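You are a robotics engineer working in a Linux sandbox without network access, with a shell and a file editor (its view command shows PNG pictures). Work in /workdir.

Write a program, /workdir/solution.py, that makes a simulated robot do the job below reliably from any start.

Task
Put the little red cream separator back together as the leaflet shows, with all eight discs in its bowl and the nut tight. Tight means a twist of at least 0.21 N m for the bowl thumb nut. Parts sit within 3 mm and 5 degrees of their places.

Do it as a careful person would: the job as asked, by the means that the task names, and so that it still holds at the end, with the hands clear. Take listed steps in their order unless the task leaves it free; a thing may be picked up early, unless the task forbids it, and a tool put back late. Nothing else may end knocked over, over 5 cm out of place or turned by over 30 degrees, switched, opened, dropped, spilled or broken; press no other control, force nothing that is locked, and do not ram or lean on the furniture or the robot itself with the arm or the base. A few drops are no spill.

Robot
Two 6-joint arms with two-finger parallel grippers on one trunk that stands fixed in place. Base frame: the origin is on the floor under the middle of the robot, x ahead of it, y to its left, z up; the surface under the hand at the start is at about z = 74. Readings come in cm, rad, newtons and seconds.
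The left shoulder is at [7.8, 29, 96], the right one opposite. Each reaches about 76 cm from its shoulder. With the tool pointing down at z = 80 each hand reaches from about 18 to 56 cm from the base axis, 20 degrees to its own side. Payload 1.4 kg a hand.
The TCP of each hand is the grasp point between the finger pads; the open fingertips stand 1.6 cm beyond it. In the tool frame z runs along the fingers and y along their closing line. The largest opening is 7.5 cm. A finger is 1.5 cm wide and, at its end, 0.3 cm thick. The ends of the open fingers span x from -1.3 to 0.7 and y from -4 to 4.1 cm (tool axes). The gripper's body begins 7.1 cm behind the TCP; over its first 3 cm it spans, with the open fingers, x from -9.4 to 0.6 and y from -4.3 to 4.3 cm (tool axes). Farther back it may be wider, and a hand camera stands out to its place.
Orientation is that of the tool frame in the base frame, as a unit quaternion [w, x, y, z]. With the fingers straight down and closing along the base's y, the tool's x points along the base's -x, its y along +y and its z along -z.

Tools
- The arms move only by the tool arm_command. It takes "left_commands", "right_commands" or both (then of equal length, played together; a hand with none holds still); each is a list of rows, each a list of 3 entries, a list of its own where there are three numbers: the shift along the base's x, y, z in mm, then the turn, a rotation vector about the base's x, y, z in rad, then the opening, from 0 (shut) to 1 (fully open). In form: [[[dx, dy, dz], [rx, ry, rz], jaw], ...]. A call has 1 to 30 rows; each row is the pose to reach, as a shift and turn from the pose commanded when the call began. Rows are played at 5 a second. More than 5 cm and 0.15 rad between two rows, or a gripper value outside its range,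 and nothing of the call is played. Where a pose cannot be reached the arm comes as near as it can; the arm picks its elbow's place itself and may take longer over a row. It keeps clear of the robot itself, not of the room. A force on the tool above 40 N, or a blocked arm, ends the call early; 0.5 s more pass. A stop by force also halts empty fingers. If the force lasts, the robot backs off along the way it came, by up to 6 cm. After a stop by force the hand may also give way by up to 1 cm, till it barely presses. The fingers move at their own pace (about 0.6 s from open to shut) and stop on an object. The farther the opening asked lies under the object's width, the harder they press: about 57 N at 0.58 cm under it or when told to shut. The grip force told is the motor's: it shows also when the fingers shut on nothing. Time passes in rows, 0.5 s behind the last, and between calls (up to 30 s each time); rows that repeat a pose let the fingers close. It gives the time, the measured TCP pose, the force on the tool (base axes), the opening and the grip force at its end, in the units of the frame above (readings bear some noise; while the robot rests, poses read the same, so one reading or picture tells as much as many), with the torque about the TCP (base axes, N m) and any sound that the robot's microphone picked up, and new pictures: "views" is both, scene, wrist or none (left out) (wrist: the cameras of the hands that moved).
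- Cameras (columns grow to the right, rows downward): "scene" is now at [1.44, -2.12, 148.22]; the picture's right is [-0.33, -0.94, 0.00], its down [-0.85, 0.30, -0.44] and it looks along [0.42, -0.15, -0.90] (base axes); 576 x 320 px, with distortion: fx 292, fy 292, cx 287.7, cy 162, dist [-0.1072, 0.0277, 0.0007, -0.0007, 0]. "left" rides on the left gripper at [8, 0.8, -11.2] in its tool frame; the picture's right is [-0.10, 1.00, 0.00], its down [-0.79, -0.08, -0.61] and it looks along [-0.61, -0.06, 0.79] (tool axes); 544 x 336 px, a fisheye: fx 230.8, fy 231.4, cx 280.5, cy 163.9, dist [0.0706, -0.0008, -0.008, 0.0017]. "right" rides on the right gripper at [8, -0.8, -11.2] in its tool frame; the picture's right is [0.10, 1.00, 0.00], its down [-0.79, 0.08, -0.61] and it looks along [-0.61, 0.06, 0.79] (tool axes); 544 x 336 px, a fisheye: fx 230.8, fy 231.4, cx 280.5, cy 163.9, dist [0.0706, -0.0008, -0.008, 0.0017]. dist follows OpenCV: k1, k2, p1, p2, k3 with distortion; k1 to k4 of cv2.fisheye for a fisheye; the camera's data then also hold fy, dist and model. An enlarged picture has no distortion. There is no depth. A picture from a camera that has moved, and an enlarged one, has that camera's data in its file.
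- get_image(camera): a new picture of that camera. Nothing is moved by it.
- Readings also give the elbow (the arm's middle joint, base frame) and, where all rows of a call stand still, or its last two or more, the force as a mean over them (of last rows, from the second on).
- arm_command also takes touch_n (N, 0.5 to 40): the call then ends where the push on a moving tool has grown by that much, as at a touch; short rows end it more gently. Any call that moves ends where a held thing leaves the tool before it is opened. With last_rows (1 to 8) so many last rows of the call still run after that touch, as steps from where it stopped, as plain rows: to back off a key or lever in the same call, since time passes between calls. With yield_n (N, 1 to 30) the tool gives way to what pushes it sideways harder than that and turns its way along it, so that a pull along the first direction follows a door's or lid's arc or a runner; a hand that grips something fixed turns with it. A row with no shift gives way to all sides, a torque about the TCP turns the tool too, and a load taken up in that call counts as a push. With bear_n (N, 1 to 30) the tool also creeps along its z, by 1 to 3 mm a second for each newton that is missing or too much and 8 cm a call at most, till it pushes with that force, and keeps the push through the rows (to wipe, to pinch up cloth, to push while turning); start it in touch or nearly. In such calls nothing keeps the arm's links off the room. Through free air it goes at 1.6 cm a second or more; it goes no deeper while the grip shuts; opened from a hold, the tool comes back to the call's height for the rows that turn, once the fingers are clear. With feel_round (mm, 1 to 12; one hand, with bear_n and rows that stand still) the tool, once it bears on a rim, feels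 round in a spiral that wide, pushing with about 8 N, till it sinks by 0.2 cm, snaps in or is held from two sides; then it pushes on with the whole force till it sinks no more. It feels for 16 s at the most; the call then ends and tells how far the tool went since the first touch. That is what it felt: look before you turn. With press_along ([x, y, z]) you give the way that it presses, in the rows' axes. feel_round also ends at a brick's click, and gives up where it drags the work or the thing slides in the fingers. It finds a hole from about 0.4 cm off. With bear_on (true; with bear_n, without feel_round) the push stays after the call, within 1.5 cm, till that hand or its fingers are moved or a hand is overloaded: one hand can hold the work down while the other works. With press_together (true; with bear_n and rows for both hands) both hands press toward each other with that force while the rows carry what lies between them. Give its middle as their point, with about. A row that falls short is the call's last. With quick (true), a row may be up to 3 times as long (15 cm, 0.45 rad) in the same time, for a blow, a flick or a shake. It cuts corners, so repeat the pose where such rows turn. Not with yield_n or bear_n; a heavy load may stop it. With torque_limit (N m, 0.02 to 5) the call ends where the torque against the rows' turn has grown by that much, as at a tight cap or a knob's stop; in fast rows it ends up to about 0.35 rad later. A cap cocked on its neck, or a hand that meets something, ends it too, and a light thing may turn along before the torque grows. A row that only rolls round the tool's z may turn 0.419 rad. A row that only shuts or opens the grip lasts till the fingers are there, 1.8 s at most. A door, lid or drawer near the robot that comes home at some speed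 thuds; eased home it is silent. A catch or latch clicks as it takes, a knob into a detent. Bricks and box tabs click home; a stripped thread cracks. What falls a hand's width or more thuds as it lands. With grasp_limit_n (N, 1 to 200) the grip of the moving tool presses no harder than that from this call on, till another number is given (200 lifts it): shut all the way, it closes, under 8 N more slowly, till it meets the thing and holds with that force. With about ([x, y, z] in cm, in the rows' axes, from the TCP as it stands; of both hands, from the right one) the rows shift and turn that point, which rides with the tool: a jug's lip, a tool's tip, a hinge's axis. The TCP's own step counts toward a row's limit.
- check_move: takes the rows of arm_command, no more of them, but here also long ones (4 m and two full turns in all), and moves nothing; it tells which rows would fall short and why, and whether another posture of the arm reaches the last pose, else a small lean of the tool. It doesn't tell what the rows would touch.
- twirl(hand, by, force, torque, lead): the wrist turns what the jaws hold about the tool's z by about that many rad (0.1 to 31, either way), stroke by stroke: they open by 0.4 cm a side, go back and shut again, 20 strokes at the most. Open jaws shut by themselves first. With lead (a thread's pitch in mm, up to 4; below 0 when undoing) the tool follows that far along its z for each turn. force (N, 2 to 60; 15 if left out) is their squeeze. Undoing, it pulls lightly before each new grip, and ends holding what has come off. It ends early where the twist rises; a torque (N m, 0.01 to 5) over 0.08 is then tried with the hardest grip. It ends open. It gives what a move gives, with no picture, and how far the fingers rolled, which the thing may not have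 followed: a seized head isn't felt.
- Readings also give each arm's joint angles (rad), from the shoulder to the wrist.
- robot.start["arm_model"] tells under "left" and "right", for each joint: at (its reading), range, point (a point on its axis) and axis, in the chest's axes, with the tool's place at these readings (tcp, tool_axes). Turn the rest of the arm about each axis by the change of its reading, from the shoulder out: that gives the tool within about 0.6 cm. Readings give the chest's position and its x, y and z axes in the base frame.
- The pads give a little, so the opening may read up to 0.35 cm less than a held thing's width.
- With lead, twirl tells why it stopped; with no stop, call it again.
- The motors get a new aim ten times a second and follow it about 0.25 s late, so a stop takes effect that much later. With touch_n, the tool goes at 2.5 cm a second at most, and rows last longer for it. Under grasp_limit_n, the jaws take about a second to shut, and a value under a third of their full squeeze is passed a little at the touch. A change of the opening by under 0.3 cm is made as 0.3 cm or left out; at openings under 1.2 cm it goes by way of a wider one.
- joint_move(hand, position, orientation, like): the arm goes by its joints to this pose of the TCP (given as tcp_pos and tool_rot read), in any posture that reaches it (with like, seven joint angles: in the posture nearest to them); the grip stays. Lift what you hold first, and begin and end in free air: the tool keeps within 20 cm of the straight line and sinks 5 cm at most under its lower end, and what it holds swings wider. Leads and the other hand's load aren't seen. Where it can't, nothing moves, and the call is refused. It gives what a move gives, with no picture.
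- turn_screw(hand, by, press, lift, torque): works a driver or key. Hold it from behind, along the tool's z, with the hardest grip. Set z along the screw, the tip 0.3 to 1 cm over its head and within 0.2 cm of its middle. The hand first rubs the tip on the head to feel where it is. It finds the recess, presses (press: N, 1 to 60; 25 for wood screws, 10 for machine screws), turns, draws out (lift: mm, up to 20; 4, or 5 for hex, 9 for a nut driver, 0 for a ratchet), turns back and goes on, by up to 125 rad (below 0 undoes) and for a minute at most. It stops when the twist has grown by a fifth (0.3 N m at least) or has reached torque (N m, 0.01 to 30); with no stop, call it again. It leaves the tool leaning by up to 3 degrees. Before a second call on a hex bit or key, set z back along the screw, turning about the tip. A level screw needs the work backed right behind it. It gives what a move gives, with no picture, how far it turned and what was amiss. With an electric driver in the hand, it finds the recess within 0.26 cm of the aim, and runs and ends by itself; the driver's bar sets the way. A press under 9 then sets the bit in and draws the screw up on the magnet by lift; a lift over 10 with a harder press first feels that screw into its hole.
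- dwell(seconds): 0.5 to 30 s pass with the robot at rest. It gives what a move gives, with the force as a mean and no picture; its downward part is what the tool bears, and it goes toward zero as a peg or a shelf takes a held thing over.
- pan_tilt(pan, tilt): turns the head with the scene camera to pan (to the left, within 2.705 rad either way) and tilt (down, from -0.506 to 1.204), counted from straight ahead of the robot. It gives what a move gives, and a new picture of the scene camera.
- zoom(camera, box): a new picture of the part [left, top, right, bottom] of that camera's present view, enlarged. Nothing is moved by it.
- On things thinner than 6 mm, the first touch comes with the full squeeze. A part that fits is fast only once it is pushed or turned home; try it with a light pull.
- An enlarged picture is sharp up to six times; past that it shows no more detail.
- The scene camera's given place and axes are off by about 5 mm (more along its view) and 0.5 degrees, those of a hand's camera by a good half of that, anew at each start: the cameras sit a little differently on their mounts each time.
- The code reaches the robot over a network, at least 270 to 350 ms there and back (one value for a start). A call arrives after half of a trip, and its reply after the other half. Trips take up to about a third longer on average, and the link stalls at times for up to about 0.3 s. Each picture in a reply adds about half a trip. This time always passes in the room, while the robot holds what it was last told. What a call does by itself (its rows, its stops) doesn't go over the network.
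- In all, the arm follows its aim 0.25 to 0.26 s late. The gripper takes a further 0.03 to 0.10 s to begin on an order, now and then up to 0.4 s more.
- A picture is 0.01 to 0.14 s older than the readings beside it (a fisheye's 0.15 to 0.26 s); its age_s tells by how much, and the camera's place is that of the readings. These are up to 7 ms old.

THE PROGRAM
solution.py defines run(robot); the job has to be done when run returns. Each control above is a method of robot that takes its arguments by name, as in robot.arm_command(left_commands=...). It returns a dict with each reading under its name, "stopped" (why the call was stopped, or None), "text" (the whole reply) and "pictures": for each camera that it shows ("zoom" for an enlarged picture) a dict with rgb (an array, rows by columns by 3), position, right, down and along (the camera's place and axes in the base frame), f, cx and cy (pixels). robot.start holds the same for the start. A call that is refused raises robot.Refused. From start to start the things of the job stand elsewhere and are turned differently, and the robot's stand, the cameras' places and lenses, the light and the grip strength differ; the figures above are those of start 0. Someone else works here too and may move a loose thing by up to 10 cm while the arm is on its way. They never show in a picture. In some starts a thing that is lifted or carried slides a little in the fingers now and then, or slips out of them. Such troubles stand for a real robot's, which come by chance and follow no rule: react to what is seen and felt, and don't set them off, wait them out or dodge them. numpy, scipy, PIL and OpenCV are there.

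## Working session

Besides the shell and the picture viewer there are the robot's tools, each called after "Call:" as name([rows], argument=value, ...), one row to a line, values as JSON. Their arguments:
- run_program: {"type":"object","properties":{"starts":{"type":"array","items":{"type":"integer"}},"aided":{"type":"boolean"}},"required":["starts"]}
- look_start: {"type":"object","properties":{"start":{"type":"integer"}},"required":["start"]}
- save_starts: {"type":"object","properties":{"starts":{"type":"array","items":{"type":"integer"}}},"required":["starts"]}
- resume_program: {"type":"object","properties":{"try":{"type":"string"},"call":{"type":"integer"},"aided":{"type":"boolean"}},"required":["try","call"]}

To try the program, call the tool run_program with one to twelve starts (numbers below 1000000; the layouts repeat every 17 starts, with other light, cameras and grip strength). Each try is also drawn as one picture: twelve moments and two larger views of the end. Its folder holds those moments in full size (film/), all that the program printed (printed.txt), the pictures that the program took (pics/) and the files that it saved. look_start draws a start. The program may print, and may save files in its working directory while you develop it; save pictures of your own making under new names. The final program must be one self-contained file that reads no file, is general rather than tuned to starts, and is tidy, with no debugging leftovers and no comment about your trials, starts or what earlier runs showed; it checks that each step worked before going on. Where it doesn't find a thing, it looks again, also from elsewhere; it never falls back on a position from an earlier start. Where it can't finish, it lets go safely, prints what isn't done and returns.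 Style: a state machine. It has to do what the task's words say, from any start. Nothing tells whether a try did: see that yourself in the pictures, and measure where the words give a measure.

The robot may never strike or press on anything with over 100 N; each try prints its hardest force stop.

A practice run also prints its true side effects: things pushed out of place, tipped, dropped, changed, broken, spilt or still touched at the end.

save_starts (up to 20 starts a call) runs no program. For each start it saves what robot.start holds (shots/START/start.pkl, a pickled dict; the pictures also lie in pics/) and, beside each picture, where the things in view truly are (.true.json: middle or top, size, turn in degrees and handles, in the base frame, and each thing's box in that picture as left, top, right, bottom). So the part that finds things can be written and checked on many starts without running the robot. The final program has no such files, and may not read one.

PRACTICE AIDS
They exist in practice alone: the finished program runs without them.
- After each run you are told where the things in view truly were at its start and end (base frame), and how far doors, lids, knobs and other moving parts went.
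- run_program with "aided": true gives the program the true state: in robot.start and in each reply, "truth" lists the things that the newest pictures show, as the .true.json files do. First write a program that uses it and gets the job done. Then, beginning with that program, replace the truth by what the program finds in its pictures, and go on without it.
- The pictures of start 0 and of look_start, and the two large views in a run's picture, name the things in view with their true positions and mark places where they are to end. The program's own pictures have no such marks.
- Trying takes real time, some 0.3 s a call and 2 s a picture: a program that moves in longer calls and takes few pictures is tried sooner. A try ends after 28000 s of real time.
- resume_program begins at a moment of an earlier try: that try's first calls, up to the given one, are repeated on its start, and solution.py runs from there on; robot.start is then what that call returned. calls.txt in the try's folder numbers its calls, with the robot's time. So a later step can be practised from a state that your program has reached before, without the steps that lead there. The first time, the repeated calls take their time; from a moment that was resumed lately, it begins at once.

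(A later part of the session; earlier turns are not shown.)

```bash
cd /workdir; cat runs/028_start34/log.txt | head -60; ls runs/028_start34 runs/028_start34/pics; cat dev/show.py
```

```text
-> survey
missing [] clock 11
stand [0. 0. 0.] lean 0 
cream spout [ -0.5 -15.    0. ] lean 0 
skim milk spout [-12.5 -15.    0. ] lean 0 
float chamber [-15.8 -36.7   0. ] lean 0 
cone disc [-14.1  37.6   1.2] lean 0 H
thumb nut [-1. 38.  0.] lean 0 
cone disc [-6.6 21.5  1.2] lean 0 H
cone disc [-6.6 29.6  1.2] lean 0 H
cone disc [-6.6 13.5  1.2] lean 0 H
cone disc [-14.1  29.5   1.2] lean 0 H
dividing disc [ 1.1 21.6  1.2] lean 0 H
cone disc [-6.6 37.6  1.2] lean 0 H
bowl ring [ 9.  21.6  1. ] lean 0 H
cone disc [-14.1  21.5   1.2] lean 0 H
bowl base [ 8.6 13.1 -0. ] lean 0 
cone disc [-14.1  13.5   1.2] lean 0 H
plug [ 10.1 -22.5   0. ] lean 0 H
bowl hood [ 7.4 40.   0. ] lean 0 
float [12.  -0.5  0. ] lean 0 
tank [  3.8 -38.6   0. ] lean 0 
END separator stand [41.0, -10.0, 79.4] t0 y-90.0; bowl base [49.5, 3.0, 80.0] t0 y-90.0; bowl ring [50.0, 11.5, 76.1] t0 y-90.0; cone disc [27.0, 3.5, 76.7] t0 y-90.0; cone disc [27.0, 11.5, 76.7] t0 y-90.0; cone disc [27.0, 19.5, 76.7] t0 y-90.0; cone disc [27.0, 27.5, 76.7] t0 y-90.0; cone disc [34.5, 3.5, 76.7] t0 y-90.0; cone disc [34.5, 11.5, 76.7] t0 y-90.0; cone disc [34.5, 19.5, 76.7] t0 y-90.0; cone disc [34.5, 27.5, 76.7] t0 y-90.0; dividing disc [42.2, 11.5, 77.2] t0 y-90.0; bowl hood [48.5, 29.8, 77.9] t0 y-52.0; skim milk spout [28.5, -28.0, 77.5] t0 y-90.0; cream spout [40.5, -28.0, 77.0] t0 y-90.0; float chamber [25.1, -46.7, 77.0] t0 y-132.0
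END separator stand [41.0, -10.0, 79.4] t0 y-90.0; bowl base [49.5, 3.0, 80.0] t0 y-90.0; bowl ring [50.0, 11.5, 76.1] t0 y-90.0; cone disc [27.0, 3.5, 76.7] t0 y-90.0; cone disc [27.0, 11.5, 76.7] t0 y-90.0; cone disc [27.0, 19.5, 76.7] t0 y-90.0; cone disc [27.0, 27.5, 76.7] t0 y-90.0; cone disc [34.5, 3.5, 76.7] t0 y-90.0; cone disc [34.5, 11.5, 76.7] t0 y-90.0; cone disc [34.5, 19.5, 76.7] t0 y-90.0; cone disc [34.5, 27.5, 76.7] t0 y-90.0; dividing disc [42.2, 11.5, 77.2] t0 y-90.0; bowl hood [48.5, 29.8, 77.9] t0 y-52.0; skim milk spout [28.5, -28.0, 77.5] t0 y-90.0; cream spout [40.5, -28.0, 77.0] t0 y-90.0; float chamber [25.1, -46.7, 77.0] t0 y-132.0
END separator stand [41.0, -10.0, 79.4] t0 y-90.0; bowl base [49.5, 3.0, 80.0] t0 y-90.0; bowl ring [50.0, 11.5, 76.1] t0 y-90.0; cone disc [27.0, 3.5, 76.7] t0 y-90.0; cone disc [27.0, 11.5, 76.7] t0 y-90.0; cone disc [27.0, 19.5, 76.7] t0 y-90.0; cone disc [27.0, 27.5, 76.7] t0 y-90.0; cone disc [34.5, 3.5, 76.7] t0 y-90.0; cone disc [34.5, 11.5, 76.7] t0 y-90.0; cone disc [34.5, 19.5, 76.7] t0 y-90.0; cone disc [34.5, 27.5, 76.7] t0 y-90.0; dividing disc [42.2, 11.5, 77.2] t0 y-90.0; bowl hood [48.5, 29.8, 77.9] t0 y-52.0; skim milk spout [28.5, -28.0, 77.5] t0 y-90.0; cream spout [40.5, -28.0, 77.0] t0 y-90.0; float chamber [25.1, -46.7, 77.0] t0 y-132.0
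done
runs/028_start34:
calls.txt
film
film.png
log.txt
pics
printed.txt
rec.pkl
s0008_0-choose.bin
solution.py

runs/028_start34/pics:
000_left.json
000_left.png
000_right.json
000_right.png
000_scene.json
000_scene.png
004_scene.json
004_scene.png
005_zoom.json
005_zoom.png
006_zoom.json
006_zoom.png
007_zoom.json
007_zoom.png
008_zoom.json
008_zoom.png
009_zoom.json
009_zoom.png
010_scene.json
010_scene.png
011_scene.json
011_scene.png
012_scene.json
012_scene.png
import sys,pickle
from draw import *
K={k.name:k for k in KINDS}
def bodies(d):
    B=[Body(K[n].pieces,T) for n,T,h in d['parts']]
    if d['held']: B.append(Body(K[d['held'][0]].pieces,d['held'][1]))
    return B
def one(f,raw=False,k=1,gamma=.8):
    d=pickle.load(open(f,'rb')); p=undump(d); B=bodies(d)
    sc=[gripper_body(d['tool'],d['width'])] if d['tool'] is not None else []
    im=overlay(p,[] if raw else B,sc,k=k,gamma=gamma)
    cv2.putText(im,f.split('/')[-2][-9:]+' '+f.split('/')[-1][1:5]+' '+d['what'],(4,14),0,.5,(255,255,0),1); return im
if __name__=='__main__':
    a=sys.argv[1:]; raw='-r' in a; k=2 if '-2' in a else 1; a=[x for x in a if x[0]!='-']
    ims=[]
    for x in a:
        r,ns=x.split(':'); import glob; D=glob.glob(f'/workdir/runs/{r}')[0]
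        ims+=[one(f'{D}/p{int(n):04d}.pkl',raw,k) for n in ns.split(',')]
    save(ims,cols=min(len(ims),3 if len(ims)!=4 else 2))
```

View /workdir/runs/028_start34/film.png

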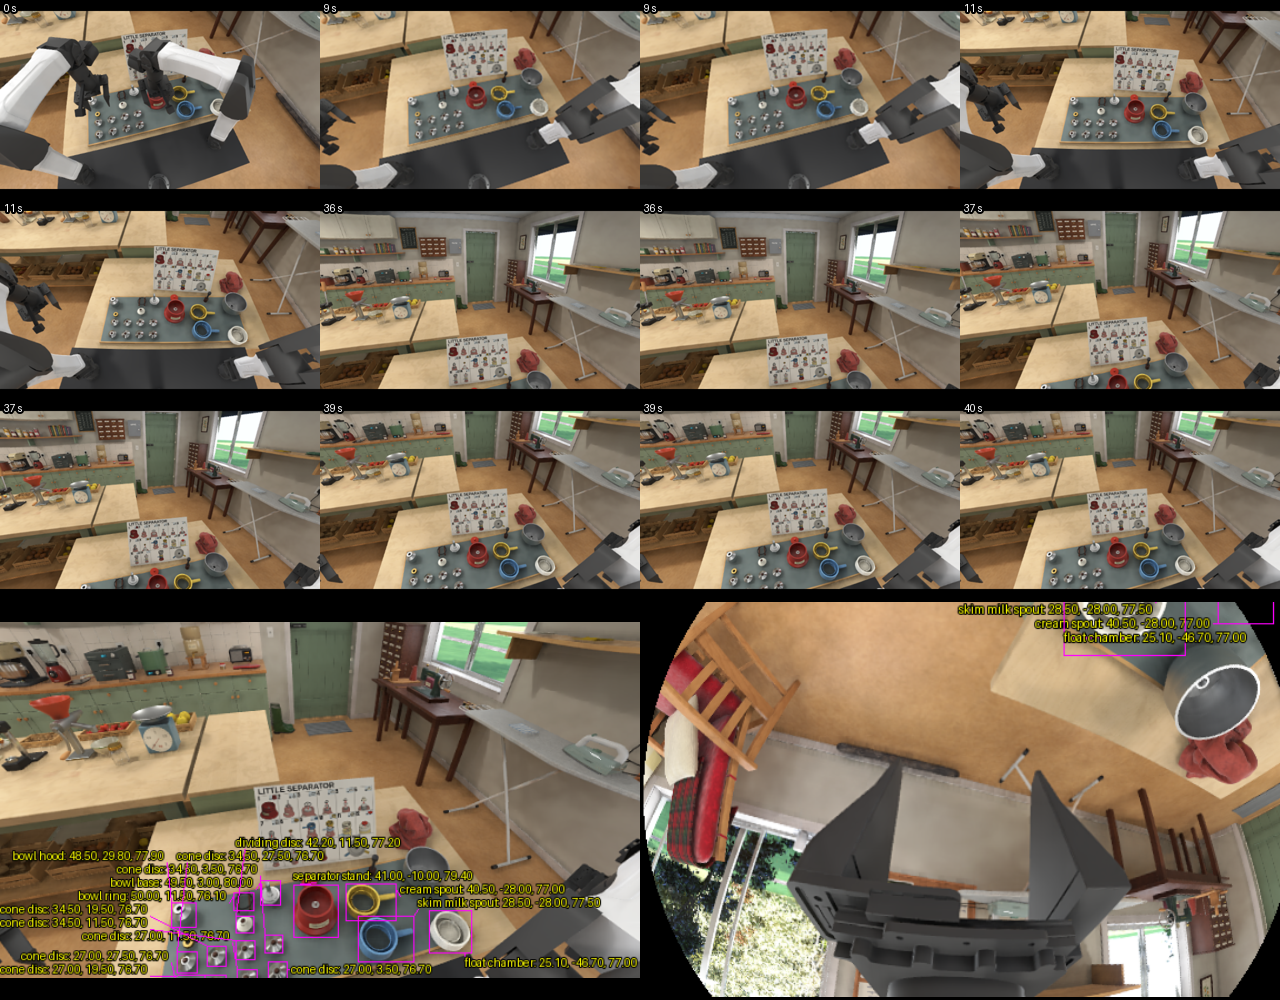

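```bash
cd /workdir; python3 - <<'E'
import cv2,numpy as np
ims=[cv2.imread(f'runs/028_start34/pics/{n}.png') for n in ('004_scene','005_zoom','006_zoom','007_zoom','008_zoom','009_zoom')]
print([i.shape for i in ims])
ims=[cv2.resize(i,(576,320)) for i in ims]
cv2.imwrite('dev/out/a.png',np.vstack([np.hstack(ims[:2]),np.hstack(ims[2:4]),np.hstack(ims[4:])]))
E
```

```text
[(320, 576, 3), (320, 576, 3), (320, 576, 3), (320, 576, 3), (320, 576, 3), (320, 576, 3)]
```

View /workdir/dev/out/a.png

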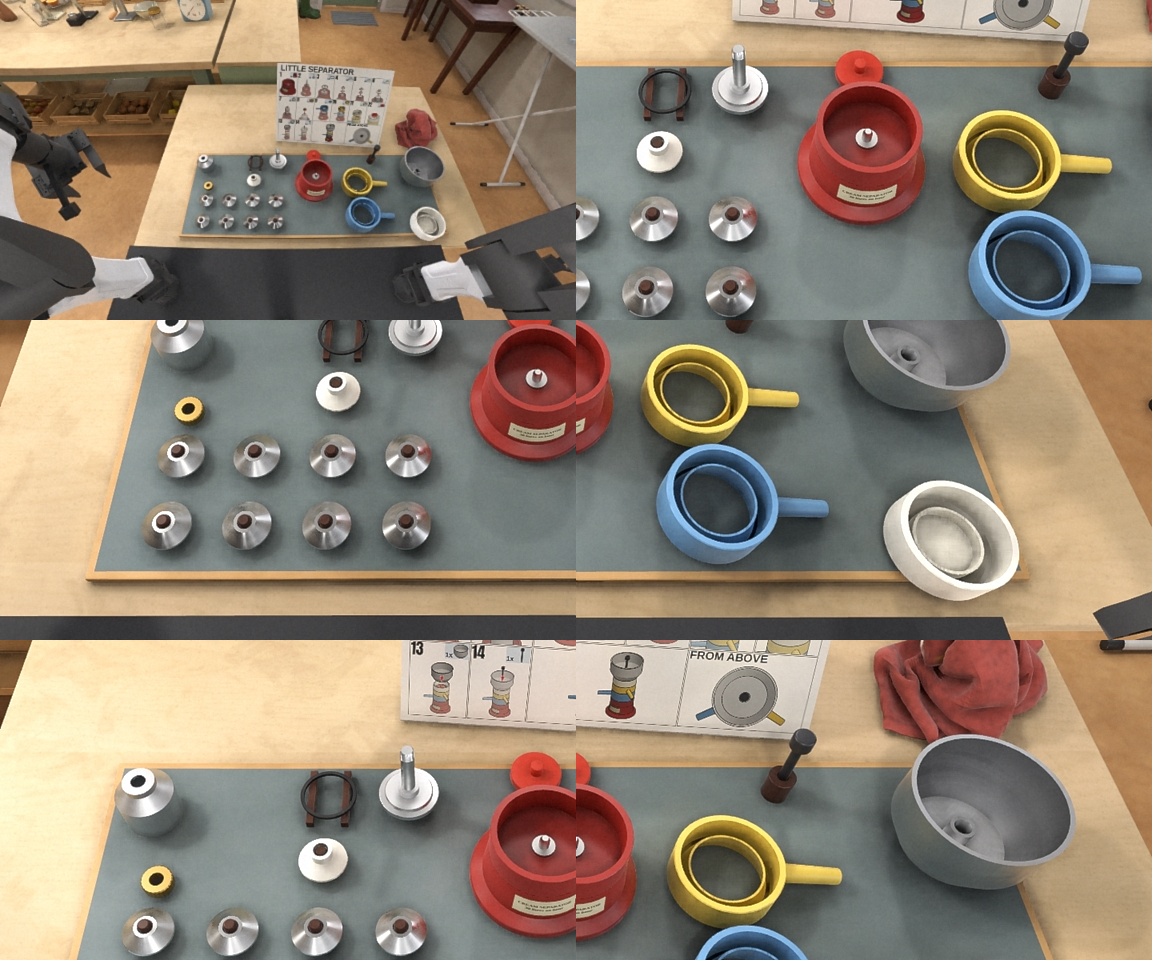

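```bash
cd /workdir; cat dev/src/e_world.py
```

```text
# ---------------------------------------------------------------- the things on the table

GOOD_FIT = 0.42     # share of an outline that has to lie on edges


class Part(Body):
    """A part with its estimated pose."""

    def __init__(self, kind, T):
        super().__init__(kind.pieces, T)
        self.kind = kind
        self.holder = None
        self.seated = False

    def correct(self, step):
        self.T = motion(step, self.position) @ self.T
        if self.holder:
            self.holder.T[:2, 3] = self.position[:2]

    def rates(self, pivot):
        return {self: carried(pivot - self.position)}


class World:
    """Where the parts are, kept up to date from pictures."""

    def __init__(self, robot):
        self.belief = Belief()
        self.head = Head(robot, self.belief)
        self.arms = [Arm(robot, side, self.belief) for side in ("left", "right")]
        self.parts, self.fixtures = [], []
        self.leaflet = None
        self.doubts = []        # places where a part seemed to lie and could not be taken
        self.bracing = {}       # the arm that holds the bowl still, with its tool pose

    def of_kind(self, kind):
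        return [part for part in self.parts if part.kind is kind]

    @property
    def stand(self):
        return self.of_kind(STAND)[0]

    @property
    def tower(self):
        return [part for part in self.parts if part.seated]

    @property
    def rim(self):
        """The topmost of the tower's wide parts."""
        return [part for part in self.tower if part.kind.shape.radius > 5][-1]

    def on_tower(self, part):
        return level_distance(part.position, self.stand.position) < 3

    def put_in_holder(self, part):
        part.holder = Body(part.kind.holder, pose((*part.position[:2], MAT)) @ spin(yaw_of(self.stand.T)))

    def take_out(self, part):
        """The part is no longer where the map has it; its holder stays."""
        self.parts.remove(part)
        if part.holder:
            self.fixtures.append(part.holder)
        part.holder = None

    def put_down(self, part):
        """The part is back at about the place where it was taken."""
        for holder in self.holders_at(part.position):
            self.fixtures.remove(holder)
            part.holder = holder
        self.parts.append(part)
        self.belief.loosen(part, self.resting_spread(part, True))

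    def bodies(self, without=()):
        holders = [part.holder for part in self.parts if part.holder]
        return [body for body in self.parts + holders + self.fixtures if body not in without]

    def screens(self, picture, subjects):
        """What may hide the subjects in the picture."""
        def cone(body):
            way = body.middle - picture.eye
            return way, np.linalg.norm(body.points() - body.middle, axis=1).max() / np.linalg.norm(way)

        cones = [cone(subject) for subject in subjects]
        screens = [body for body in self.bodies(subjects) for way, size in [cone(body)]
                   if any(angle_between(way, other) < size + other_size for other, other_size in cones)]
        hands = [arm for arm in self.arms if arm is picture.source or arm in self.bracing]
        return screens + [gripper_body(arm.tool, arm.width) for arm in hands]

    def seen_rates(self, picture, part, pivot):
        """How errors make the part seem displaced in the picture."""
        rates = {member: -block for member, block in picture.source.camera_rates(pivot).items()}
        return {**rates, **(part.rates(pivot) if part else {})}

    @staticmethod
    def fit_noise(picture, pivot):
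        way = pivot - picture.eye
        distance = np.linalg.norm(way)
        return spread(np.array([0.001, 0.001, 0.003]) * distance, 0.3 * DEG, swing(UP, way))

    def take_in(self, picture, rates, prior, fit):
        self.belief.update(rates, prior, fit)
        picture.T = picture.source.camera

    def fit(self, picture, part, others=(), tries=2):
        """Fits a part to the picture.  Returns the rates and the prior that go with the fit, too."""
        pivot = part.middle
        rates = self.seen_rates(picture, part, pivot)
        prior = self.belief.uncertainty(rates) + self.fit_noise(picture, pivot)
        return rates, prior, match(picture, [part], self.screens(picture, [part]) + list(others), pivot, prior, tries)

    def observe(self, picture, part, others=(), tries=2):
        """Fits a part to the picture and learns from it if the fit is good."""
        rates, prior, fit = self.fit(picture, part, others, tries)
        if fit.support > GOOD_FIT:
            self.take_in(picture, rates, prior, fit)
        return fit

    def in_view(self, picture, count):
        """The parts that show best in the picture."""
        parts = [part for part in self.parts if picture.shows(picture.project(part.middle), 15)
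                 and (part.middle - picture.eye) @ picture.T[:3, 2] > 3]
        parts.sort(key=lambda part: np.linalg.norm(part.middle - picture.eye) / np.sqrt(part.kind.shape.radius))
        return parts[:count]

    def locate_camera(self, picture):
        """Finds a camera's pose from all the parts that it shows.  Returns whether that worked."""
        parts = self.in_view(picture, 9)
        if not parts:
            return False
        pivot = np.mean([part.middle for part in parts], 0)
        rates = self.seen_rates(picture, None, pivot)
        noise = spread(0.3, 0.7 * DEG)
        prior = self.belief.uncertainty({**rates, **self.stand.rates(pivot)}) + noise
        fit = match(picture, parts, self.screens(picture, parts), pivot, prior, tries=6)
        if fit.support < 0.3:
            return False
        self.take_in(picture, {**rates, **self.stand.rates(pivot)}, prior, fit)
        return sum(self.observe(picture, part, tries=1).support > GOOD_FIT for part in parts[:6]) >= 2

    # ------------------------------------------------------------ finding parts

    @staticmethod
    def resting_spread(part, leaning):
        turns = part.kind.turns
        if leaning:
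            return spread([0.5, 0.5, 0.5], [7 * DEG, 7 * DEG, turns])
        return spread([0.5, 0.5, 0.1 if part.kind is BASE else 0.03], [0.3 * DEG, 0.3 * DEG, turns])

    @staticmethod
    def turned_right(picture, kind, T):
        """The pose, turned so that a spout's tube or the stand's label lies where the picture has it."""
        if len(kind.pieces) == 1:
            return T
        angles = np.arange(-180, 180, 2) * DEG
        if kind is STAND:
            angles, colour = np.arange(120, 241) * DEG, "red"
            points = Lathe.revolve((5.45, 4), np.linspace(-32, 32, 33) * DEG)
        else:
            colour = kind.colour
            points = np.array([(x, y, 2.5 - x / 9) for x in np.arange(6, 11.1, 0.5) for y in (-0.5, 0, 0.5)])
        poses = T @ spin(angles)
        places = apply_all(poses, points)
        shown = picture.coloured(picture.project(places), colour) != (kind is STAND)
        hidden = Body(solid(kind.shape), T).hides(places.reshape(-1, 3), picture.eye).reshape(shown.shape)
        scores = np.where(hidden, 0.4, shown).mean(1)
        return poses[np.convolve(np.pad(scores, 3, "wrap"), np.ones(7), "valid").argmax()]

    def may_lie(self, kind, T, leaning):
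        """Tells whether the place is free; once a holder has been emptied, no more holders are assumed."""
        if kind.holder and self.fixtures and not leaning and not self.holders_at(T[:3, 3]):
            return False
        if sum(level_distance(place, T[:3, 3]) < 2 for place in self.doubts) > 1:
            return False
        return all(level_distance(other.position, T[:3, 3]) > 0.75 * (other.kind.shape.radius + kind.shape.radius)
                   for other in self.parts)

    def holders_at(self, position):
        return [holder for holder in self.fixtures if level_distance(holder.position, position) < 1.5]

    def sightings(self, picture, kind, centre, reach, leaning):
        """Parts of a kind that the picture seems to show round the centre, each with its support."""
        level = centre * [1, 1, 0] + UP * (MAT + (0 if leaning else kind.rest))
        guesses = [pose(level)]
        if leaning:
            guesses += [raised(pose(level, turn(13 * DEG * Lathe.revolve((1, 0), angle))), -0.2)
                        for angle in np.arange(6) * 60 * DEG]
        found = []
        for guess in guesses:
            poses = [T for T in search(picture, kind, guess, reach, kind.count + 1) if self.may_lie(kind, T, leaning)]
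            for T in poses[:1] if leaning else poses:
                part = Part(kind, self.turned_right(picture, kind, T))
                if kind.holder and not leaning:
                    self.put_in_holder(part)
                screens = [body for body in self.screens(picture, [part]) + [part.holder, self.leaflet]
                           if body and getattr(body, "kind", None) is not kind]
                prior = self.resting_spread(part, leaning) + self.fit_noise(picture, part.middle)
                fit = match(picture, [part], screens, part.middle, prior, tries=int(leaning))
                shown = fit.count / len(part.outline(picture.eye)[0])
                if fit.support > GOOD_FIT and shown > 0.45:
                    part.T = motion(fit.twist, part.middle) @ part.T
                    found.append((fit.support - 0.1 * (1 - shown), part, picture, leaning))
        return found

    def missing(self):
        return [kind for kind in KINDS if len(self.of_kind(kind)) < kind.count]

    def admit(self, sightings):
        """Takes the best sightings of missing parts whose places are free into the map."""
        for _, part, picture, leaning in sorted(sightings, key=lambda sighting: -sighting[0]):
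            if part.kind in self.missing() and self.may_lie(part.kind, part.T, leaning):
                picture.T = picture.source.camera
                if part.holder:
                    self.fixtures = [body for body in self.fixtures if body not in self.holders_at(part.position)]
                if not leaning:
                    part.T = pose((*part.position[:2], MAT + part.kind.rest)) @ spin(yaw_of(part.T))
                self.parts.append(part)
                self.belief.renew(part, self.resting_spread(part, leaning))
                self.observe(picture, part, tries=1)

    def find_in(self, pictures, centre, reach):
        """Looks for all missing parts: first upright, then leaning."""
        for leaning in (False, True):
            self.admit([sighting for kind in self.missing() for picture in pictures
                        for sighting in self.sightings(picture, kind, centre, reach, leaning)])
        return not self.missing()

    def find_tower(self):
        """Looks with the scene camera where the tower has been moved to.  Returns whether it was found."""
        tower, stand, rim = [part for part in self.parts if self.on_tower(part)], self.stand, self.rim
        picture = self.head.look(rim.middle, 60)
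        screens = self.bodies(tower)
        prior = spread([0.7, 0.7, 0.2], np.array([0.3, 0.3, 8]) * DEG)
        best = GOOD_FIT, None
        for T in search(picture, rim.kind, rim.T, (13, 13), 2):
            move = self.turned_right(picture, STAND, T @ inverse(rim.T) @ stand.T @ spin(-yaw_of(stand.T)))
            move = move @ inverse(stand.T)
            pivot = apply(move, stand.position)
            fit = match(picture, displaced(tower, move), screens, pivot, prior)
            best = max(best, (fit.support, motion(fit.twist, pivot) @ move), key=lambda option: option[0])
        if best[1] is None:
            return False
        for part in tower:
            part.T = best[1] @ part.T
        self.belief.renew(stand, spread([0.6, 0.6, 0.2], np.array([0.4, 0.4, 3]) * DEG))
        for part in tower[1:]:
            self.belief.renew(part, spread(0.05, 0.5 * DEG), stand.rates(part.position))
        return True
```

```bash
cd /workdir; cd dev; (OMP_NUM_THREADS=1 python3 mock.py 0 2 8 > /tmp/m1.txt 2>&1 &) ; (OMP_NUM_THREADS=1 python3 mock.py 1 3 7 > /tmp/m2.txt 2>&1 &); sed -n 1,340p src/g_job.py
```

```text
# ---------------------------------------------------------------- the job

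MOST_SETBACKS = 12      # for each step
AWKWARD = 4.5           # cost of a plan over which a part is rather passed on to the other arm
TURN = 2 * np.pi


class Failure(Exception):
    """The job can't go on."""


def lined_up(T, target, keep_bearing=False):
    """The target, turned about its axis to be nearest to the pose unless its bearing matters."""
    return target if keep_bearing else pose(target[:3, 3], swing(T[:3, 2], target[:3, 2]) @ T[:3, :3])


class Job:
    """A state machine: each state is a method that returns the next state."""

    def __init__(self, robot):
        self.robot = robot
        self.world = World(robot)
        self.steps = list(STEPS)
        self.arm = self.part = self.plan = None
        self.load = None            # the held part, in the tool frame
        self.setbacks, self.failed_plans, self.grip_higher = 0, [], 0.0
        self.stroke = None          # tool poses round the nut
        self.turned = None          # how far the nut has been turned since it was put on
        self.nut_resists = False

    def note(self, *what): pass

    @property
    def step(self):
        return self.steps[0]

    @property
    def grip(self):
        return self.plan.grip

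    @property
    def support(self):
        return self.world.of_kind(self.step.on)[0]

    @property
    def held(self):
        pieces = self.load.pieces
        if self.part.kind is RING and self.arm.width < 5.4:     # it is squashed between the fingers
            across, squash = self.plan.hold[:3, 1], 1 - (self.arm.width + 0.15) / (2 * RING.shape.radius)
            pieces = [(RING.shape, pose(rotation=np.eye(3) - squash * np.outer(across, across)))]
        return Body(pieces, self.arm.tool @ self.load.T)

    def candidates(self):
        return [part for part in self.world.of_kind(self.step.kind) if not part.seated]

    def seat(self, height=0.0):
        """Where the part of this step belongs, or a pose that much higher."""
        seat = self.support.T @ pose(UP * (self.step.height + height))
        if self.step.bearing is not None:
            seat = seat @ spin(yaw_of(self.world.stand.T) + self.step.bearing - yaw_of(seat))
        return seat

    def seat_for(self, T, height=0.0):
        """The same, turned as the part at this pose best goes there."""
        return lined_up(T, self.seat(height), self.step.bearing is not None)

    def tool_over_seat(self, height):
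        return self.seat_for(self.held.T, height) @ inverse(self.load.T)

    def off_seat(self):
        """The twist by which the part lies off its seat."""
        return twist_to(self.seat_for(self.part.T), self.part.T)

    def sits(self):
        return np.all(sizes(self.off_seat()) < (0.3, self.step.play, self.step.lean * DEG))

    def clear_height(self):
        """Height over the seat at which the part passes over the tower."""
        return max(part.top for part in self.world.tower) - self.seat()[2, 3] + 1.2

    def lowest(self):
        """How near over its seat the held part is brought; the fingertips that reach under the ring stay clear."""
        under = self.held.position[2] - apply(self.arm.tool, finger_points(self.arm.width))[:, 2].min()
        return self.step.drop + (max(under, 0) if self.part.kind is RING else 0)

    def can_insert(self):
        """Tells whether the hand, as it now holds the part, has reach and room at the seat."""
        world, arm = self.world, self.arm
        tools = np.array([self.tool_over_seat(height) for height in (self.lowest(), self.step.mouth + 0.8)])
        gaps = np.minimum(hand_clearance(world, arm, tools, arm.width, world.tower),
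                          clearance(world, apply_all(tools, finger_points(arm.width))) + 0.3)
        self.note("room", gaps.round(2), arm.joints_for(tools)[1].round(2))
        return gaps.min() > -0.2 and arm.joints_for(tools)[1].min() > -0.03

    def grips(self):
        """Tells by the opening whether the fingers are shut on the part."""
        width = self.arm.width
        return 2.35 < width < 5.95 if self.part.kind is RING else -0.45 < width - self.grip.width < 0.25

    def grip_pose(self):
        """The tool's pose at the part, with the fingertips clear of what lies under the part."""
        goal = self.part.T @ self.plan.hold
        tips = apply(goal, finger_points(self.grip.width))[:, 2].min()
        if self.world.on_tower(self.part):
            floor = self.seat(0.12)[2, 3]
        else:
            floor = min(MAT, self.part.points()[:, 2].min()) - 0.1
        return raised(goal, max(floor - tips, 0) + self.grip_higher)

    def plan_for(self, part, target, rise, keep_bearing):
        """The better of the two arms' ways to take the part to the target, or None."""
        plans = [best_plan(self.world, arm, part, target, rise, keep_bearing, self.failed_plans)
                 for arm in self.world.arms]
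        return min(filter(None, plans), key=lambda plan: plan.cost + (plan.arm is not self.arm), default=None)

    def plan_to_seat(self, part):
        step, grip = self.step, grip_for(self.world, part)
        lowest = step.drop + (grip.depth - grip.height) * (part.kind is RING)
        return self.plan_for(part, self.seat(lowest), self.clear_height() - lowest + 0.5, step.bearing is not None)

    def plan_to_pass_on(self, direct_cost):
        """A plan to set the part down where the other arm gets at it well, if that is the better way."""
        part, place = self.part, free_place(self.world, self.part)
        if place is None or part.holder or len(part.pieces) > 1 or self.world.on_tower(part):
            return None
        first, second = self.plan_for(part, place, pick_rise(part), False), self.plan_to_seat(Part(part.kind, place))
        if first and second and max(first.cost, second.cost + 2.5) < direct_cost:
            return replace(first, to_seat=False)
        return None

    def setback(self, what):
        """Counts an attempt at this step that has failed."""
        self.note("setback", what)
        self.setbacks += 1
        if self.setbacks >= MOST_SETBACKS:
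            raise Failure(f"the {self.step.kind.name} {what}")

    # ------------------------------------------------------------ moves

    def travel(self, arm, goal, **options):
        if arm.move(route(self.world, arm, goal, self.load if arm is self.arm else None), **options):
            raise Blocked

    def rise(self, height):
        self.arm.move([(raised(self.arm.tool, height), True, BRISK)])

    def park(self, arm):
        if np.linalg.norm((arm.tool - arm.parked())[:3, 3]) > 3:
            self.travel(arm, arm.parked())

    def take_over(self, arm):
        """Makes this arm the one that works."""
        for other in self.world.arms:
            if other is not arm:
                self.arm = other
                self.park(other)
        self.arm = arm
        if not arm.calibrated:
            self.calibrate(arm)

    def overlook(self, aside, back, turned, tilt):
        """Brings the hand high over the table, short of a point beside the stand, and turns it inward (degrees)."""
        arm, side = self.arm, np.sign(self.arm.turret[1])
        height = max(body.top for body in self.world.bodies()) + 10
        way = (self.world.stand.position + [0, side * aside, 0] - arm.turret) * [1, 1, 0]
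        place = arm.turret * [1, 1, 0] + unit(way) * min(np.linalg.norm(way) - back, 44) + UP * min(height, 102)
        heading = np.arctan2(way[1], way[0]) - side * turned * DEG
        arm.move(route(self.world, arm, pose(place, tool_axes(heading, tilt * DEG))), FULL_OPENING)

    def calibrate(self, arm):
        """Looks at the table from a few sides to learn the arm's errors."""
        fingers_found, views = False, 0
        for view in ((22, 8, 25, 15), (5, 9, -20, 25), (15, 14, 0, 20), (10, 5, 10, 30), (30, 10, 0, 20)):
            self.overlook(*view)
            fingers_found = fingers_found or arm.find_fingers()
            views += fingers_found and self.world.locate_camera(arm.look_round())
            self.note("calibrate", arm.side, fingers_found, views)
            if views == 2:
                arm.calibrated = True
                return
        raise Failure(f"the {arm.side} hand's camera can't find its bearings")

    def lower(self, height, speed):
        """Lowers the held part to a height over its seat; the soft arm limits the push.  Returns the height reached."""
        self.arm.move([(self.tool_over_seat(height), True, speed)], free=False)
        self.note("descend", height, twist_to(self.tool_over_seat(0), self.arm.tool))
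        return (self.held.position - self.seat()[:3, 3])[2]

    @staticmethod
    def let_go(arm, opening, rise):
        """Opens the hand and draws it up."""
        arm.set_opening(opening, 2)
        arm.move([(raised(arm.tool, 1.5), True, SLOW), (raised(arm.tool, rise), True, BRISK)])

    # ------------------------------------------------------------ measurements

    def measure_tower(self, body):
        """Measures the tower in a picture that holds the body, too.  Returns the picture and whether it was seen."""
        rim = self.world.rim
        crown = rim.points()
        picture = self.arm.look(np.vstack([body.points(), crown[crown[:, 2] > rim.top - 0.5]]))
        marks = dict.fromkeys([rim, self.support, self.world.tower[-1]])
        fits = [self.world.observe(picture, mark, [body]) for mark in marks]
        self.note("tower", fits)
        return picture, any(fit.support > GOOD_FIT for fit in fits)

    def measure_held(self):
        """Measures the tower and the held part.  Returns for each whether it was seen."""
        world, arm = self.world, self.arm
        if not self.grips():
            raise Slipped
        picture, tower_seen = self.measure_tower(self.held)
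        pivot = apply(arm.tool, self.plan.contact)
        for scale in (1, 3):
            prior = spread(np.array([0.2, 0.04, 0.2]) * scale, np.array([1, 3, 1]) * scale * DEG, arm.tool[:3, :3])
            fit = match(picture, [self.held], world.screens(picture, [self.held]), pivot, prior, tries=3)
            if fit.support > GOOD_FIT:
                self.load.T = inverse(arm.tool) @ motion(fit.twist, pivot) @ self.held.T
                break
        self.note("measure", picture, fit)
        return tower_seen, fit.support > GOOD_FIT

    def measure_placed(self, depth=0.0):
        """Measures the part that was let go, so deep under its seat or higher.  Returns whether it was seen."""
        world, part = self.world, self.part
        part.T = expected = lined_up(part.T, self.seat(-depth))
        if part in world.parts:
            world.take_out(part)
        picture, _ = self.measure_tower(part)
        world.parts.append(part)

        def fit_at(height, scale):
            part.T = raised(expected, height)
            noise = spread(np.array([0.12, 0.12, 0.2]) * scale, [2 * DEG * scale, 2 * DEG * scale, part.kind.turns])
            world.belief.renew(part, noise, self.support.rates(part.position))
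            return world.fit(picture, part, tries=3)

        lowest = -1.0 if part.kind is NUT else -self.step.play      # lower down it would be the part beneath
        for scale, heights in ((1, [0.0]), (1, [0.3]), (3, np.arange(0, self.step.mouth + 0.7, 1.2))):
            fits = [(fit.support, height) for height in heights for fit in [fit_at(height, scale)[2]]
                    if fit.support > GOOD_FIT and height + fit.twist[2] > lowest]
            if fits:
                world.take_in(picture, *fit_at(max(fits)[1], scale))
                break
        else:
            part.T = expected
        self.note("verify", picture, fits, self.off_seat())
        return bool(fits)

    # ------------------------------------------------------------ states: finding the parts

    def survey(self):
        world = self.world
        for arm in world.arms:
            arm.move([(arm.parked(), False, FAST)])
        for pan in (0.0, 0.6, -0.7):
            for guess in search(world.head.aim(pan, 1.0), STAND, pose((45, 0, MAT)), (30, 55), 2):
                centre = guess[:3, 3]
                pictures = [world.head.look(centre + [1, 0, 1], 60)]
                world.admit(world.sightings(pictures[0], STAND, centre, (6, 6), False))
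                if world.parts:
                    world.stand.seated, world.leaflet = True, Body(LEAFLET, world.stand.T)
                    pictures += [world.head.look(centre + [ahead, aside, 1], 60)
                                 for ahead in (-8, 9) for aside in (25, -30)]
                    return self.choose if world.find_in(pictures, centre, (28, 60)) else self.look_elsewhere
        raise Failure("the stand is not found")

    def look_around(self):
        """Looks for a lost part near its last place."""
        if self.part in self.world.parts:
            self.world.take_out(self.part)
            self.world.doubts.append(self.part.position)
        self.turned = None
        self.park(self.arm)
        centre = self.part.position * [1, 1, 0] + UP * MAT
        picture = self.world.head.look(centre, 50)
        found = self.world.find_in([picture], centre, (14, 14))
        self.note("around", picture, found)
        return self.choose if found else self.look_elsewhere

    def look_elsewhere(self):
        """Searches the whole table with the scene camera."""
        world = self.world
        for arm in world.arms:
            self.park(arm)
        for offset in ((-14, 34), (14, 34), (-14, -42), (12, -42), (-14, 0), (14, 0), (0, 58), (0, -64)):
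            centre = world.stand.position + (*offset, 1)
            picture = world.head.look(centre, 60)
            self.note("elsewhere", picture, [kind.name for kind in world.missing()])
            if world.find_in([picture], centre, (20, 30)):
                return self.choose
        return self.look_closely

    def look_closely(self):
        """Looks with the hand cameras into the places that are hidden from the scene camera."""
        world = self.world
        for arm in world.arms:
            self.take_over(arm)
            for view in ((18, 0, 40, 25), (38, 8, 0, 25)):
                self.overlook(*view)
                picture = arm.look_round()
                self.note("closely", picture, [kind.name for kind in world.missing()])
                if world.find_in([picture], arm.tool[:3, 3] * [1, 1, 0] + [8, 0, MAT], (24, 28)):
                    return self.choose
        if not (self.candidates() or world.doubts):
            raise Failure(f"the {self.step.kind.name} is not found")
        world.doubts = []
        return self.choose

    def look_for_tower(self):
        """The tower is not under the hand; someone may have moved it."""
        self.setback("can't be lined up, for the separator is not seen")
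        self.park(self.arm)
        found = self.world.find_tower()
        self.note("tower found", found, self.world.stand.position)
        return self.carry if found else self.put_back

    # ------------------------------------------------------------ states: taking a part to its seat

    def choose(self):
        """Picks the part, the arm and the grip for the next step."""
        if not self.steps:
            return self.finish
        if not self.candidates():
            return self.look_elsewhere
        for self.part in sorted(self.candidates(), key=lambda part: level_distance(part.position, self.seat()[:3, 3])):
            plan = self.plan_to_seat(self.part)
            if not plan or plan.cost > AWKWARD:
                plan = self.plan_to_pass_on(plan.cost if plan else np.inf) or plan
            if plan:
                self.plan, ready = plan, plan.arm.calibrated
                self.take_over(plan.arm)
                return self.approach if ready else self.choose
        self.setback("can't be brought to its place by either arm")
        return self.look_around

    def approach(self):
        """Brings the open hand over the part and measures where that is."""
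        world, arm, part = self.world, self.arm, self.part
```

```bash
cd /workdir/dev; sed -n 341,700p src/g_job.py
```

```text
        self.travel(arm, raised(part.T @ self.plan.hold, pick_rise(part)), opening=self.grip.opening)
        picture = arm.look(part.points())
        fit = world.observe(picture, part, tries=3)
        if fit.support < GOOD_FIT:
            world.belief.loosen(part, world.resting_spread(part, True))
            fit = world.observe(picture, part, tries=5)
        self.note("approach", picture, fit)
        if fit.support < GOOD_FIT:
            self.setback("is not where it was")
            self.failed_plans.append(self.plan)
            return self.verify if world.on_tower(part) else self.look_around
        return self.grasp

    def grasp(self):
        world, arm, part, grip = self.world, self.arm, self.part, self.grip
        goal = self.grip_pose()
        high, low = [part.T @ raised(self.plan.hold, height)
                     for height in (pick_rise(part) - 0.5, part.kind.shape.height - grip.height + grip.depth + 0.4)]
        if arm.move([(high, True, BRISK), (low, True, BRISK)]):
            raise Blocked
        arm.settle(low, (0.2, 0.6))
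        arm.move([(goal, True, 0.8)], free=False)
        self.note("descend", twist_to(goal, arm.tool))
        if arm.tool[2, 3] - goal[2, 3] < 0.7:
            arm.settle(goal, (0.12, 0.2), 2)
            if grip.press:
                arm.move([(raised(goal, -grip.press), True, SLOW)], free=False)
            self.note("at grip", twist_to(goal, arm.tool))
            arm.set_opening(0, 2, grasp_limit_n=grip.force)
            self.note("closed", arm.width)
            if self.grips():
                return self.lift
            self.grip_higher += 0.15 if arm.width > grip.width else -0.1
        self.setback("can't be gripped")
        self.failed_plans.append(self.plan)
        self.let_go(arm, grip.opening, pick_rise(part))
        world.belief.loosen(part, world.resting_spread(part, True))
        return self.verify if world.on_tower(part) else self.choose

    def lift(self):
        world, arm, part = self.world, self.arm, self.part
        world.take_out(part)
        contact = self.plan.contact
        slip = apply(inverse(arm.tool) @ part.T @ self.plan.hold, contact) - contact
        self.load = Body(part.pieces, pose(slip * [1, 0, 1]) @ inverse(self.plan.hold))
        nearly_seated = np.all(sizes(self.off_seat()) < (0.7, self.step.mouth + 0.3, 10 * DEG))
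        arm.move([(raised(arm.tool, 0.8 if nearly_seated else pick_rise(part)), True, 1.0)])
        self.note("lifted", arm.width)
        if not self.grips():
            raise Slipped
        return self.aim if nearly_seated else self.carry

    def carry(self):
        if not self.plan.to_seat:
            self.part.T = self.plan.target
            return self.put_back
        self.travel(self.arm, self.seat_for(self.plan.target, self.clear_height()) @ inverse(self.load.T))
        return self.align

    def align(self):
        """Lines the part up with its seat and brings it to just over the seat's mouth."""
        seen = self.measure_held()
        if not all(seen):
            self.rise(2.0)
            seen = self.measure_held()
        if not seen[0]:
            return self.look_for_tower
        if not (seen[1] and self.can_insert()):
            self.setback("is not held fit for its seat")
            return self.put_back
        self.arm.move([(self.tool_over_seat(self.clear_height() - 0.3), True, SLOW),
                       (self.tool_over_seat(self.step.mouth + 0.8), True, 1.0)])
        return self.aim

    def aim(self):
        height = self.step.mouth + 0.8
        for _ in range(3):
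            self.measure_held()
            if not self.can_insert():
                self.setback("sits badly in the fingers")
                return self.put_back
            level, _, askew = sizes(twist_to(self.held.T, self.seat_for(self.held.T, height)))
            self.arm.settle(self.tool_over_seat(height), (0.07, 0.35))
            self.note("aim", level, askew / DEG, twist_to(self.held.T, self.seat_for(self.held.T, height)))
            if level < 0.4 and askew < 3 * DEG:
                break
        return self.insert

    def insert(self):
        """Lowers the part.  Where it lands on a rim, it is lifted and aimed anew."""
        step = self.step
        if step.drop:
            stages = [(self.lowest(), self.lowest() + (0.9 if step.kind is RING else 0.55))]
        else:
            stages = [(-step.push, np.clip(step.mouth / 2, 0.35, 0.6))]
        if step.mouth - 1.1 > stages[0][0] + 0.5:
            stages.insert(0, (step.mouth - 1.1, step.mouth - 0.5))
        for (height, bar), speed in zip(stages, (SLOW, 1.0)):
            reached = self.lower(height, speed)
            if reached > bar:
                self.setback("does not go onto its seat")
                self.arm.move([(self.tool_over_seat(max(step.mouth, reached) + 0.8), True, SLOW)])
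                return self.aim
        if step.kind is RING:
            self.arm.settle(self.tool_over_seat(height), (0.1, 0.2), 2)
            self.note("settled", twist_to(self.tool_over_seat(0), self.arm.tool))
        return self.release

    def release(self):
        self.part.T, self.load = self.held.T, None
        rise = self.clear_height() + 0.5 - self.off_seat()[2]
        self.let_go(self.arm, self.grip.opening, max(rise, pick_rise(self.part)))
        return self.verify

    def verify(self):
        """Looks whether the part sits on its seat; if not, it is taken up again."""
        seen = self.measure_placed()
        if not (seen and self.sits()):
            self.rise(2.5)
            seen = self.measure_placed()
        if not seen:
            self.setback("is not seen on its seat")
            return self.look_around
        if not self.sits():
            self.setback("does not sit right")
            return self.choose
        return self.brace if self.part.kind is NUT else self.next_step

    def next_step(self):
        self.part.seated = True
        self.setbacks, self.failed_plans, self.grip_higher, self.turned = 0, [], 0.0, None
        self.world.doubts = []
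        self.steps.pop(0)
        return self.choose

    # ------------------------------------------------------------ states: tightening the nut

    def nut_frame(self):
        """The pose of the nut for which the fingers are set; they cover it all along the thread."""
        return self.seat(0.2 - THREAD)

    def brace(self):
        """One hand takes hold of the hood, for the bowl spins freely on its spindle."""
        world, hood = self.world, self.world.of_kind(HOOD)[0]
        self.turned = self.turned or 0.0
        best = best_brace(world, hood, self.nut_frame(), world.tower + [self.part])
        if not best:
            raise Failure("the hands can't get at the bowl to tighten the nut")
        arm, hold, turner = best
        self.note("brace", arm.side, angle_between(hold[:3, 2], -UP) / DEG)
        if not turner.calibrated:
            self.take_over(turner)
        self.take_over(arm)
        for height in (5.0, 2.0):
            self.travel(arm, raised(hood.T @ hold, height), opening=FULL_OPENING)
            picture = arm.look(np.vstack([hood.points(), self.part.points(), raised(hood.T, -3)[:3, 3]]))
            fits = [world.observe(picture, part, tries=3) for part in (world.stand, hood)]
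            self.note("hover", picture, fits)
            if max(fit.support for fit in fits) < GOOD_FIT:
                self.setback("can't be tightened, for the bowl is not seen")
                self.park(arm)
                world.find_tower()
                return self.brace
        arm.move([(hood.T @ hold, True, 0.8)])
        arm.settle(hood.T @ hold, (0.08, 0.3))
        self.note("at grip", twist_to(hood.T @ hold, arm.tool))
        arm.set_opening(0, 2, grasp_limit_n=30)
        self.note("closed", arm.width, twist_to(hood.T @ hold, arm.tool))
        if abs(arm.width - GRIPS[HOOD].width) > 0.45:
            self.setback("can't be tightened, for the bowl is not held")
            self.let_go(arm, FULL_OPENING, 5.0)
            return self.brace
        arm.move([(raised(hood.T @ hold, -1.0), True, SLOW)], free=False)
        self.note("descend", twist_to(hood.T @ hold, arm.tool))
        world.bracing, self.arm = {arm: arm.tool}, turner
        self.stroke = best_stroke(world, turner, self.nut_frame(), world.tower + [self.part])[1]
        if self.stroke is None:
            raise Blocked
        self.note("stroke", turner.side, len(self.stroke), angle_between(self.stroke[0][:3, 2], -UP) / DEG)
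        return self.reach_nut

    def leave_bowl(self):
        """Both hands let go, the one at the nut first."""
        self.let_go(self.arm, self.grip.opening, 4.0)
        self.arm.move(route(self.world, self.arm, self.arm.parked()))
        (self.arm,), self.world.bracing = self.world.bracing, {}
        self.arm.move([(self.arm.tool, True, SLOW)], free=False)
        self.let_go(self.arm, FULL_OPENING, 7.0)

    def reach_nut(self):
        """The other hand comes over the nut and looks how far it has run down."""
        self.travel(self.arm, raised(self.nut_frame() @ self.stroke[0], 3.5), opening=self.grip.opening)
        seen = self.measure_placed(-self.off_seat()[2])
        depth = -self.off_seat()[2]
        self.note("turns", self.turned / TURN, depth)
        if self.turned > 4 * TURN and depth < 0.15 or self.turned < TURN and not seen:
            self.setback("does not take the thread")
            self.leave_bowl()
            self.turned = None
            return self.choose
        if self.turned > 12 * TURN:
            self.setback("does not get tight")
        return self.tighten if self.nut_resists or self.turned > 8.5 * TURN else self.screw

    def twist(self, angle, force, torque, speed):
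        """Turns the nut stroke by stroke, clockwise for an angle over 0.  Returns whether it resisted with the torque."""
        arm, goal, sense = self.arm, self.turned + angle, int(np.sign(angle))
        tools = self.nut_frame() @ self.stroke[::sense]
        while (goal - self.turned) * sense > 15 * DEG:
            arm.move([(tools[0], True, 0.8)])
            arm.settle(tools[0], (0.12, 0.25), 2)
            arm.set_opening(0, 2, grasp_limit_n=force)
            self.note("closed", arm.width, arm.torque)
            if not self.grips():
                raise Slipped
            for piece in [tools] if speed == FAST else np.array_split(tools[1:], len(tools) // 2):
                legs = [(raised(tool, -0.5), True, speed) for tool in piece]
                stopped = arm.move(legs, free=False, torque_limit=torque) or ""
                resists = "torque" in stopped or sense * arm.torque[2] > torque + FRICTION
                self.note("twist", arm.width, arm.torque, twist_to(piece[-1], arm.tool))
                if stopped or resists:
                    break
            reached = int(np.argmin([sizes(twist_to(arm.tool, tool))[2] for tool in tools]))
            self.turned += sense * reached * (HEADINGS[1] - HEADINGS[0])
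            arm.set_opening(self.grip.opening, 2)
            arm.move([(tool, True, FAST) for tool in tools[reached::-1]])
            if resists:
                return True
            if stopped:
                raise Blocked
        return False

    def screw(self):
        """Runs the nut down the thread."""
        self.nut_resists = self.twist(2 * TURN, 25, 0.18, FAST)
        return self.reach_nut

    def tighten(self):
        """Turns slowly with the hardest grip.  The nut is tight when it resists twice at the same place."""
        self.nut_resists = self.twist(TURN / 2, 60, TIGHT, 1.0)
        place = self.turned
        if not (self.nut_resists and self.twist(TURN / 8, 60, TIGHT, 1.0) and self.turned - place < 35 * DEG):
            return self.reach_nut
        if self.turned < 4 * TURN and self.off_seat()[2] > -0.35:
            return self.unscrew
        self.leave_bowl()
        return self.next_step

    def unscrew(self):
        """The nut has jammed at the top of the thread: it is turned back to let it start anew."""
        self.setback("jams on the thread")
        self.twist(-self.turned - TURN / 2, 60, 2 * TIGHT, FAST)
        self.turned, self.nut_resists = 0.0, False
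        return self.reach_nut

    # ------------------------------------------------------------ states: troubles and the end

    def recover(self):
        """The part has slipped out of the fingers, unless it has only given way in them."""
        self.setback("keeps slipping out of the fingers")
        if self.world.bracing:
            self.nut_resists = self.turned > 4 * TURN
            self.let_go(self.arm, self.grip.opening, 3.5)
            return self.reach_nut
        if self.load:
            if self.grips():
                return self.carry
            if self.world.on_tower(self.held):
                return self.release
            self.part.T, self.load = self.held.T, None
        self.let_go(self.arm, self.grip.opening, 2.0)
        return self.look_around

    def back_off(self):
        """The arm has met something or its own limits."""
        self.setback("can't be reached")
        if not self.plan:
            return self.choose if self.world.parts else self.survey
        if self.world.bracing:
            self.leave_bowl()
        self.rise(3.0)
        if self.turned is not None:
            return self.brace
        if self.load:
            return self.put_back if self.setbacks % 4 == 0 else self.carry
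        self.failed_plans.append(self.plan)
        return self.choose

    def put_back(self):
        """Sets the held part down at its place on the mat."""
        arm, part = self.arm, self.part
        goal = part.T @ inverse(self.load.T)
        arm.move(route(self.world, arm, raised(goal, pick_rise(part)), self.load))
        arm.settle(raised(goal, pick_rise(part)), (0.1, 0.4))
        arm.move([(goal, True, SLOW)], free=False)
        self.load = None
        self.let_go(arm, self.grip.opening, pick_rise(part))
        self.world.put_down(part)
        self.failed_plans.append(self.plan)
        return self.choose

    def finish(self):
        for arm in self.world.arms:
            self.arm = arm
            self.park(arm)

    def give_up(self, reason):
        """Lets go of everything safely and tells what is left to do."""
        for needed, action in ((self.world.bracing, self.leave_bowl), (self.load, self.put_back),
                               (self.world.parts, self.finish)):
            if needed:
                with contextlib.suppress(Blocked, Slipped, self.robot.Refused):
                    action()
        print(f"Stopped: {reason}.  Not done:", ", ".join(step.kind.name for step in self.steps))


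def run(robot):
    job = Job(robot)
    state = job.survey
    while state:
        try:
            state = state()
        except Slipped:
            state = job.recover
        except (Blocked, robot.Refused):
            state = job.back_off if job.steps else None
        except Failure as failure:
            state = job.give_up(failure)
```

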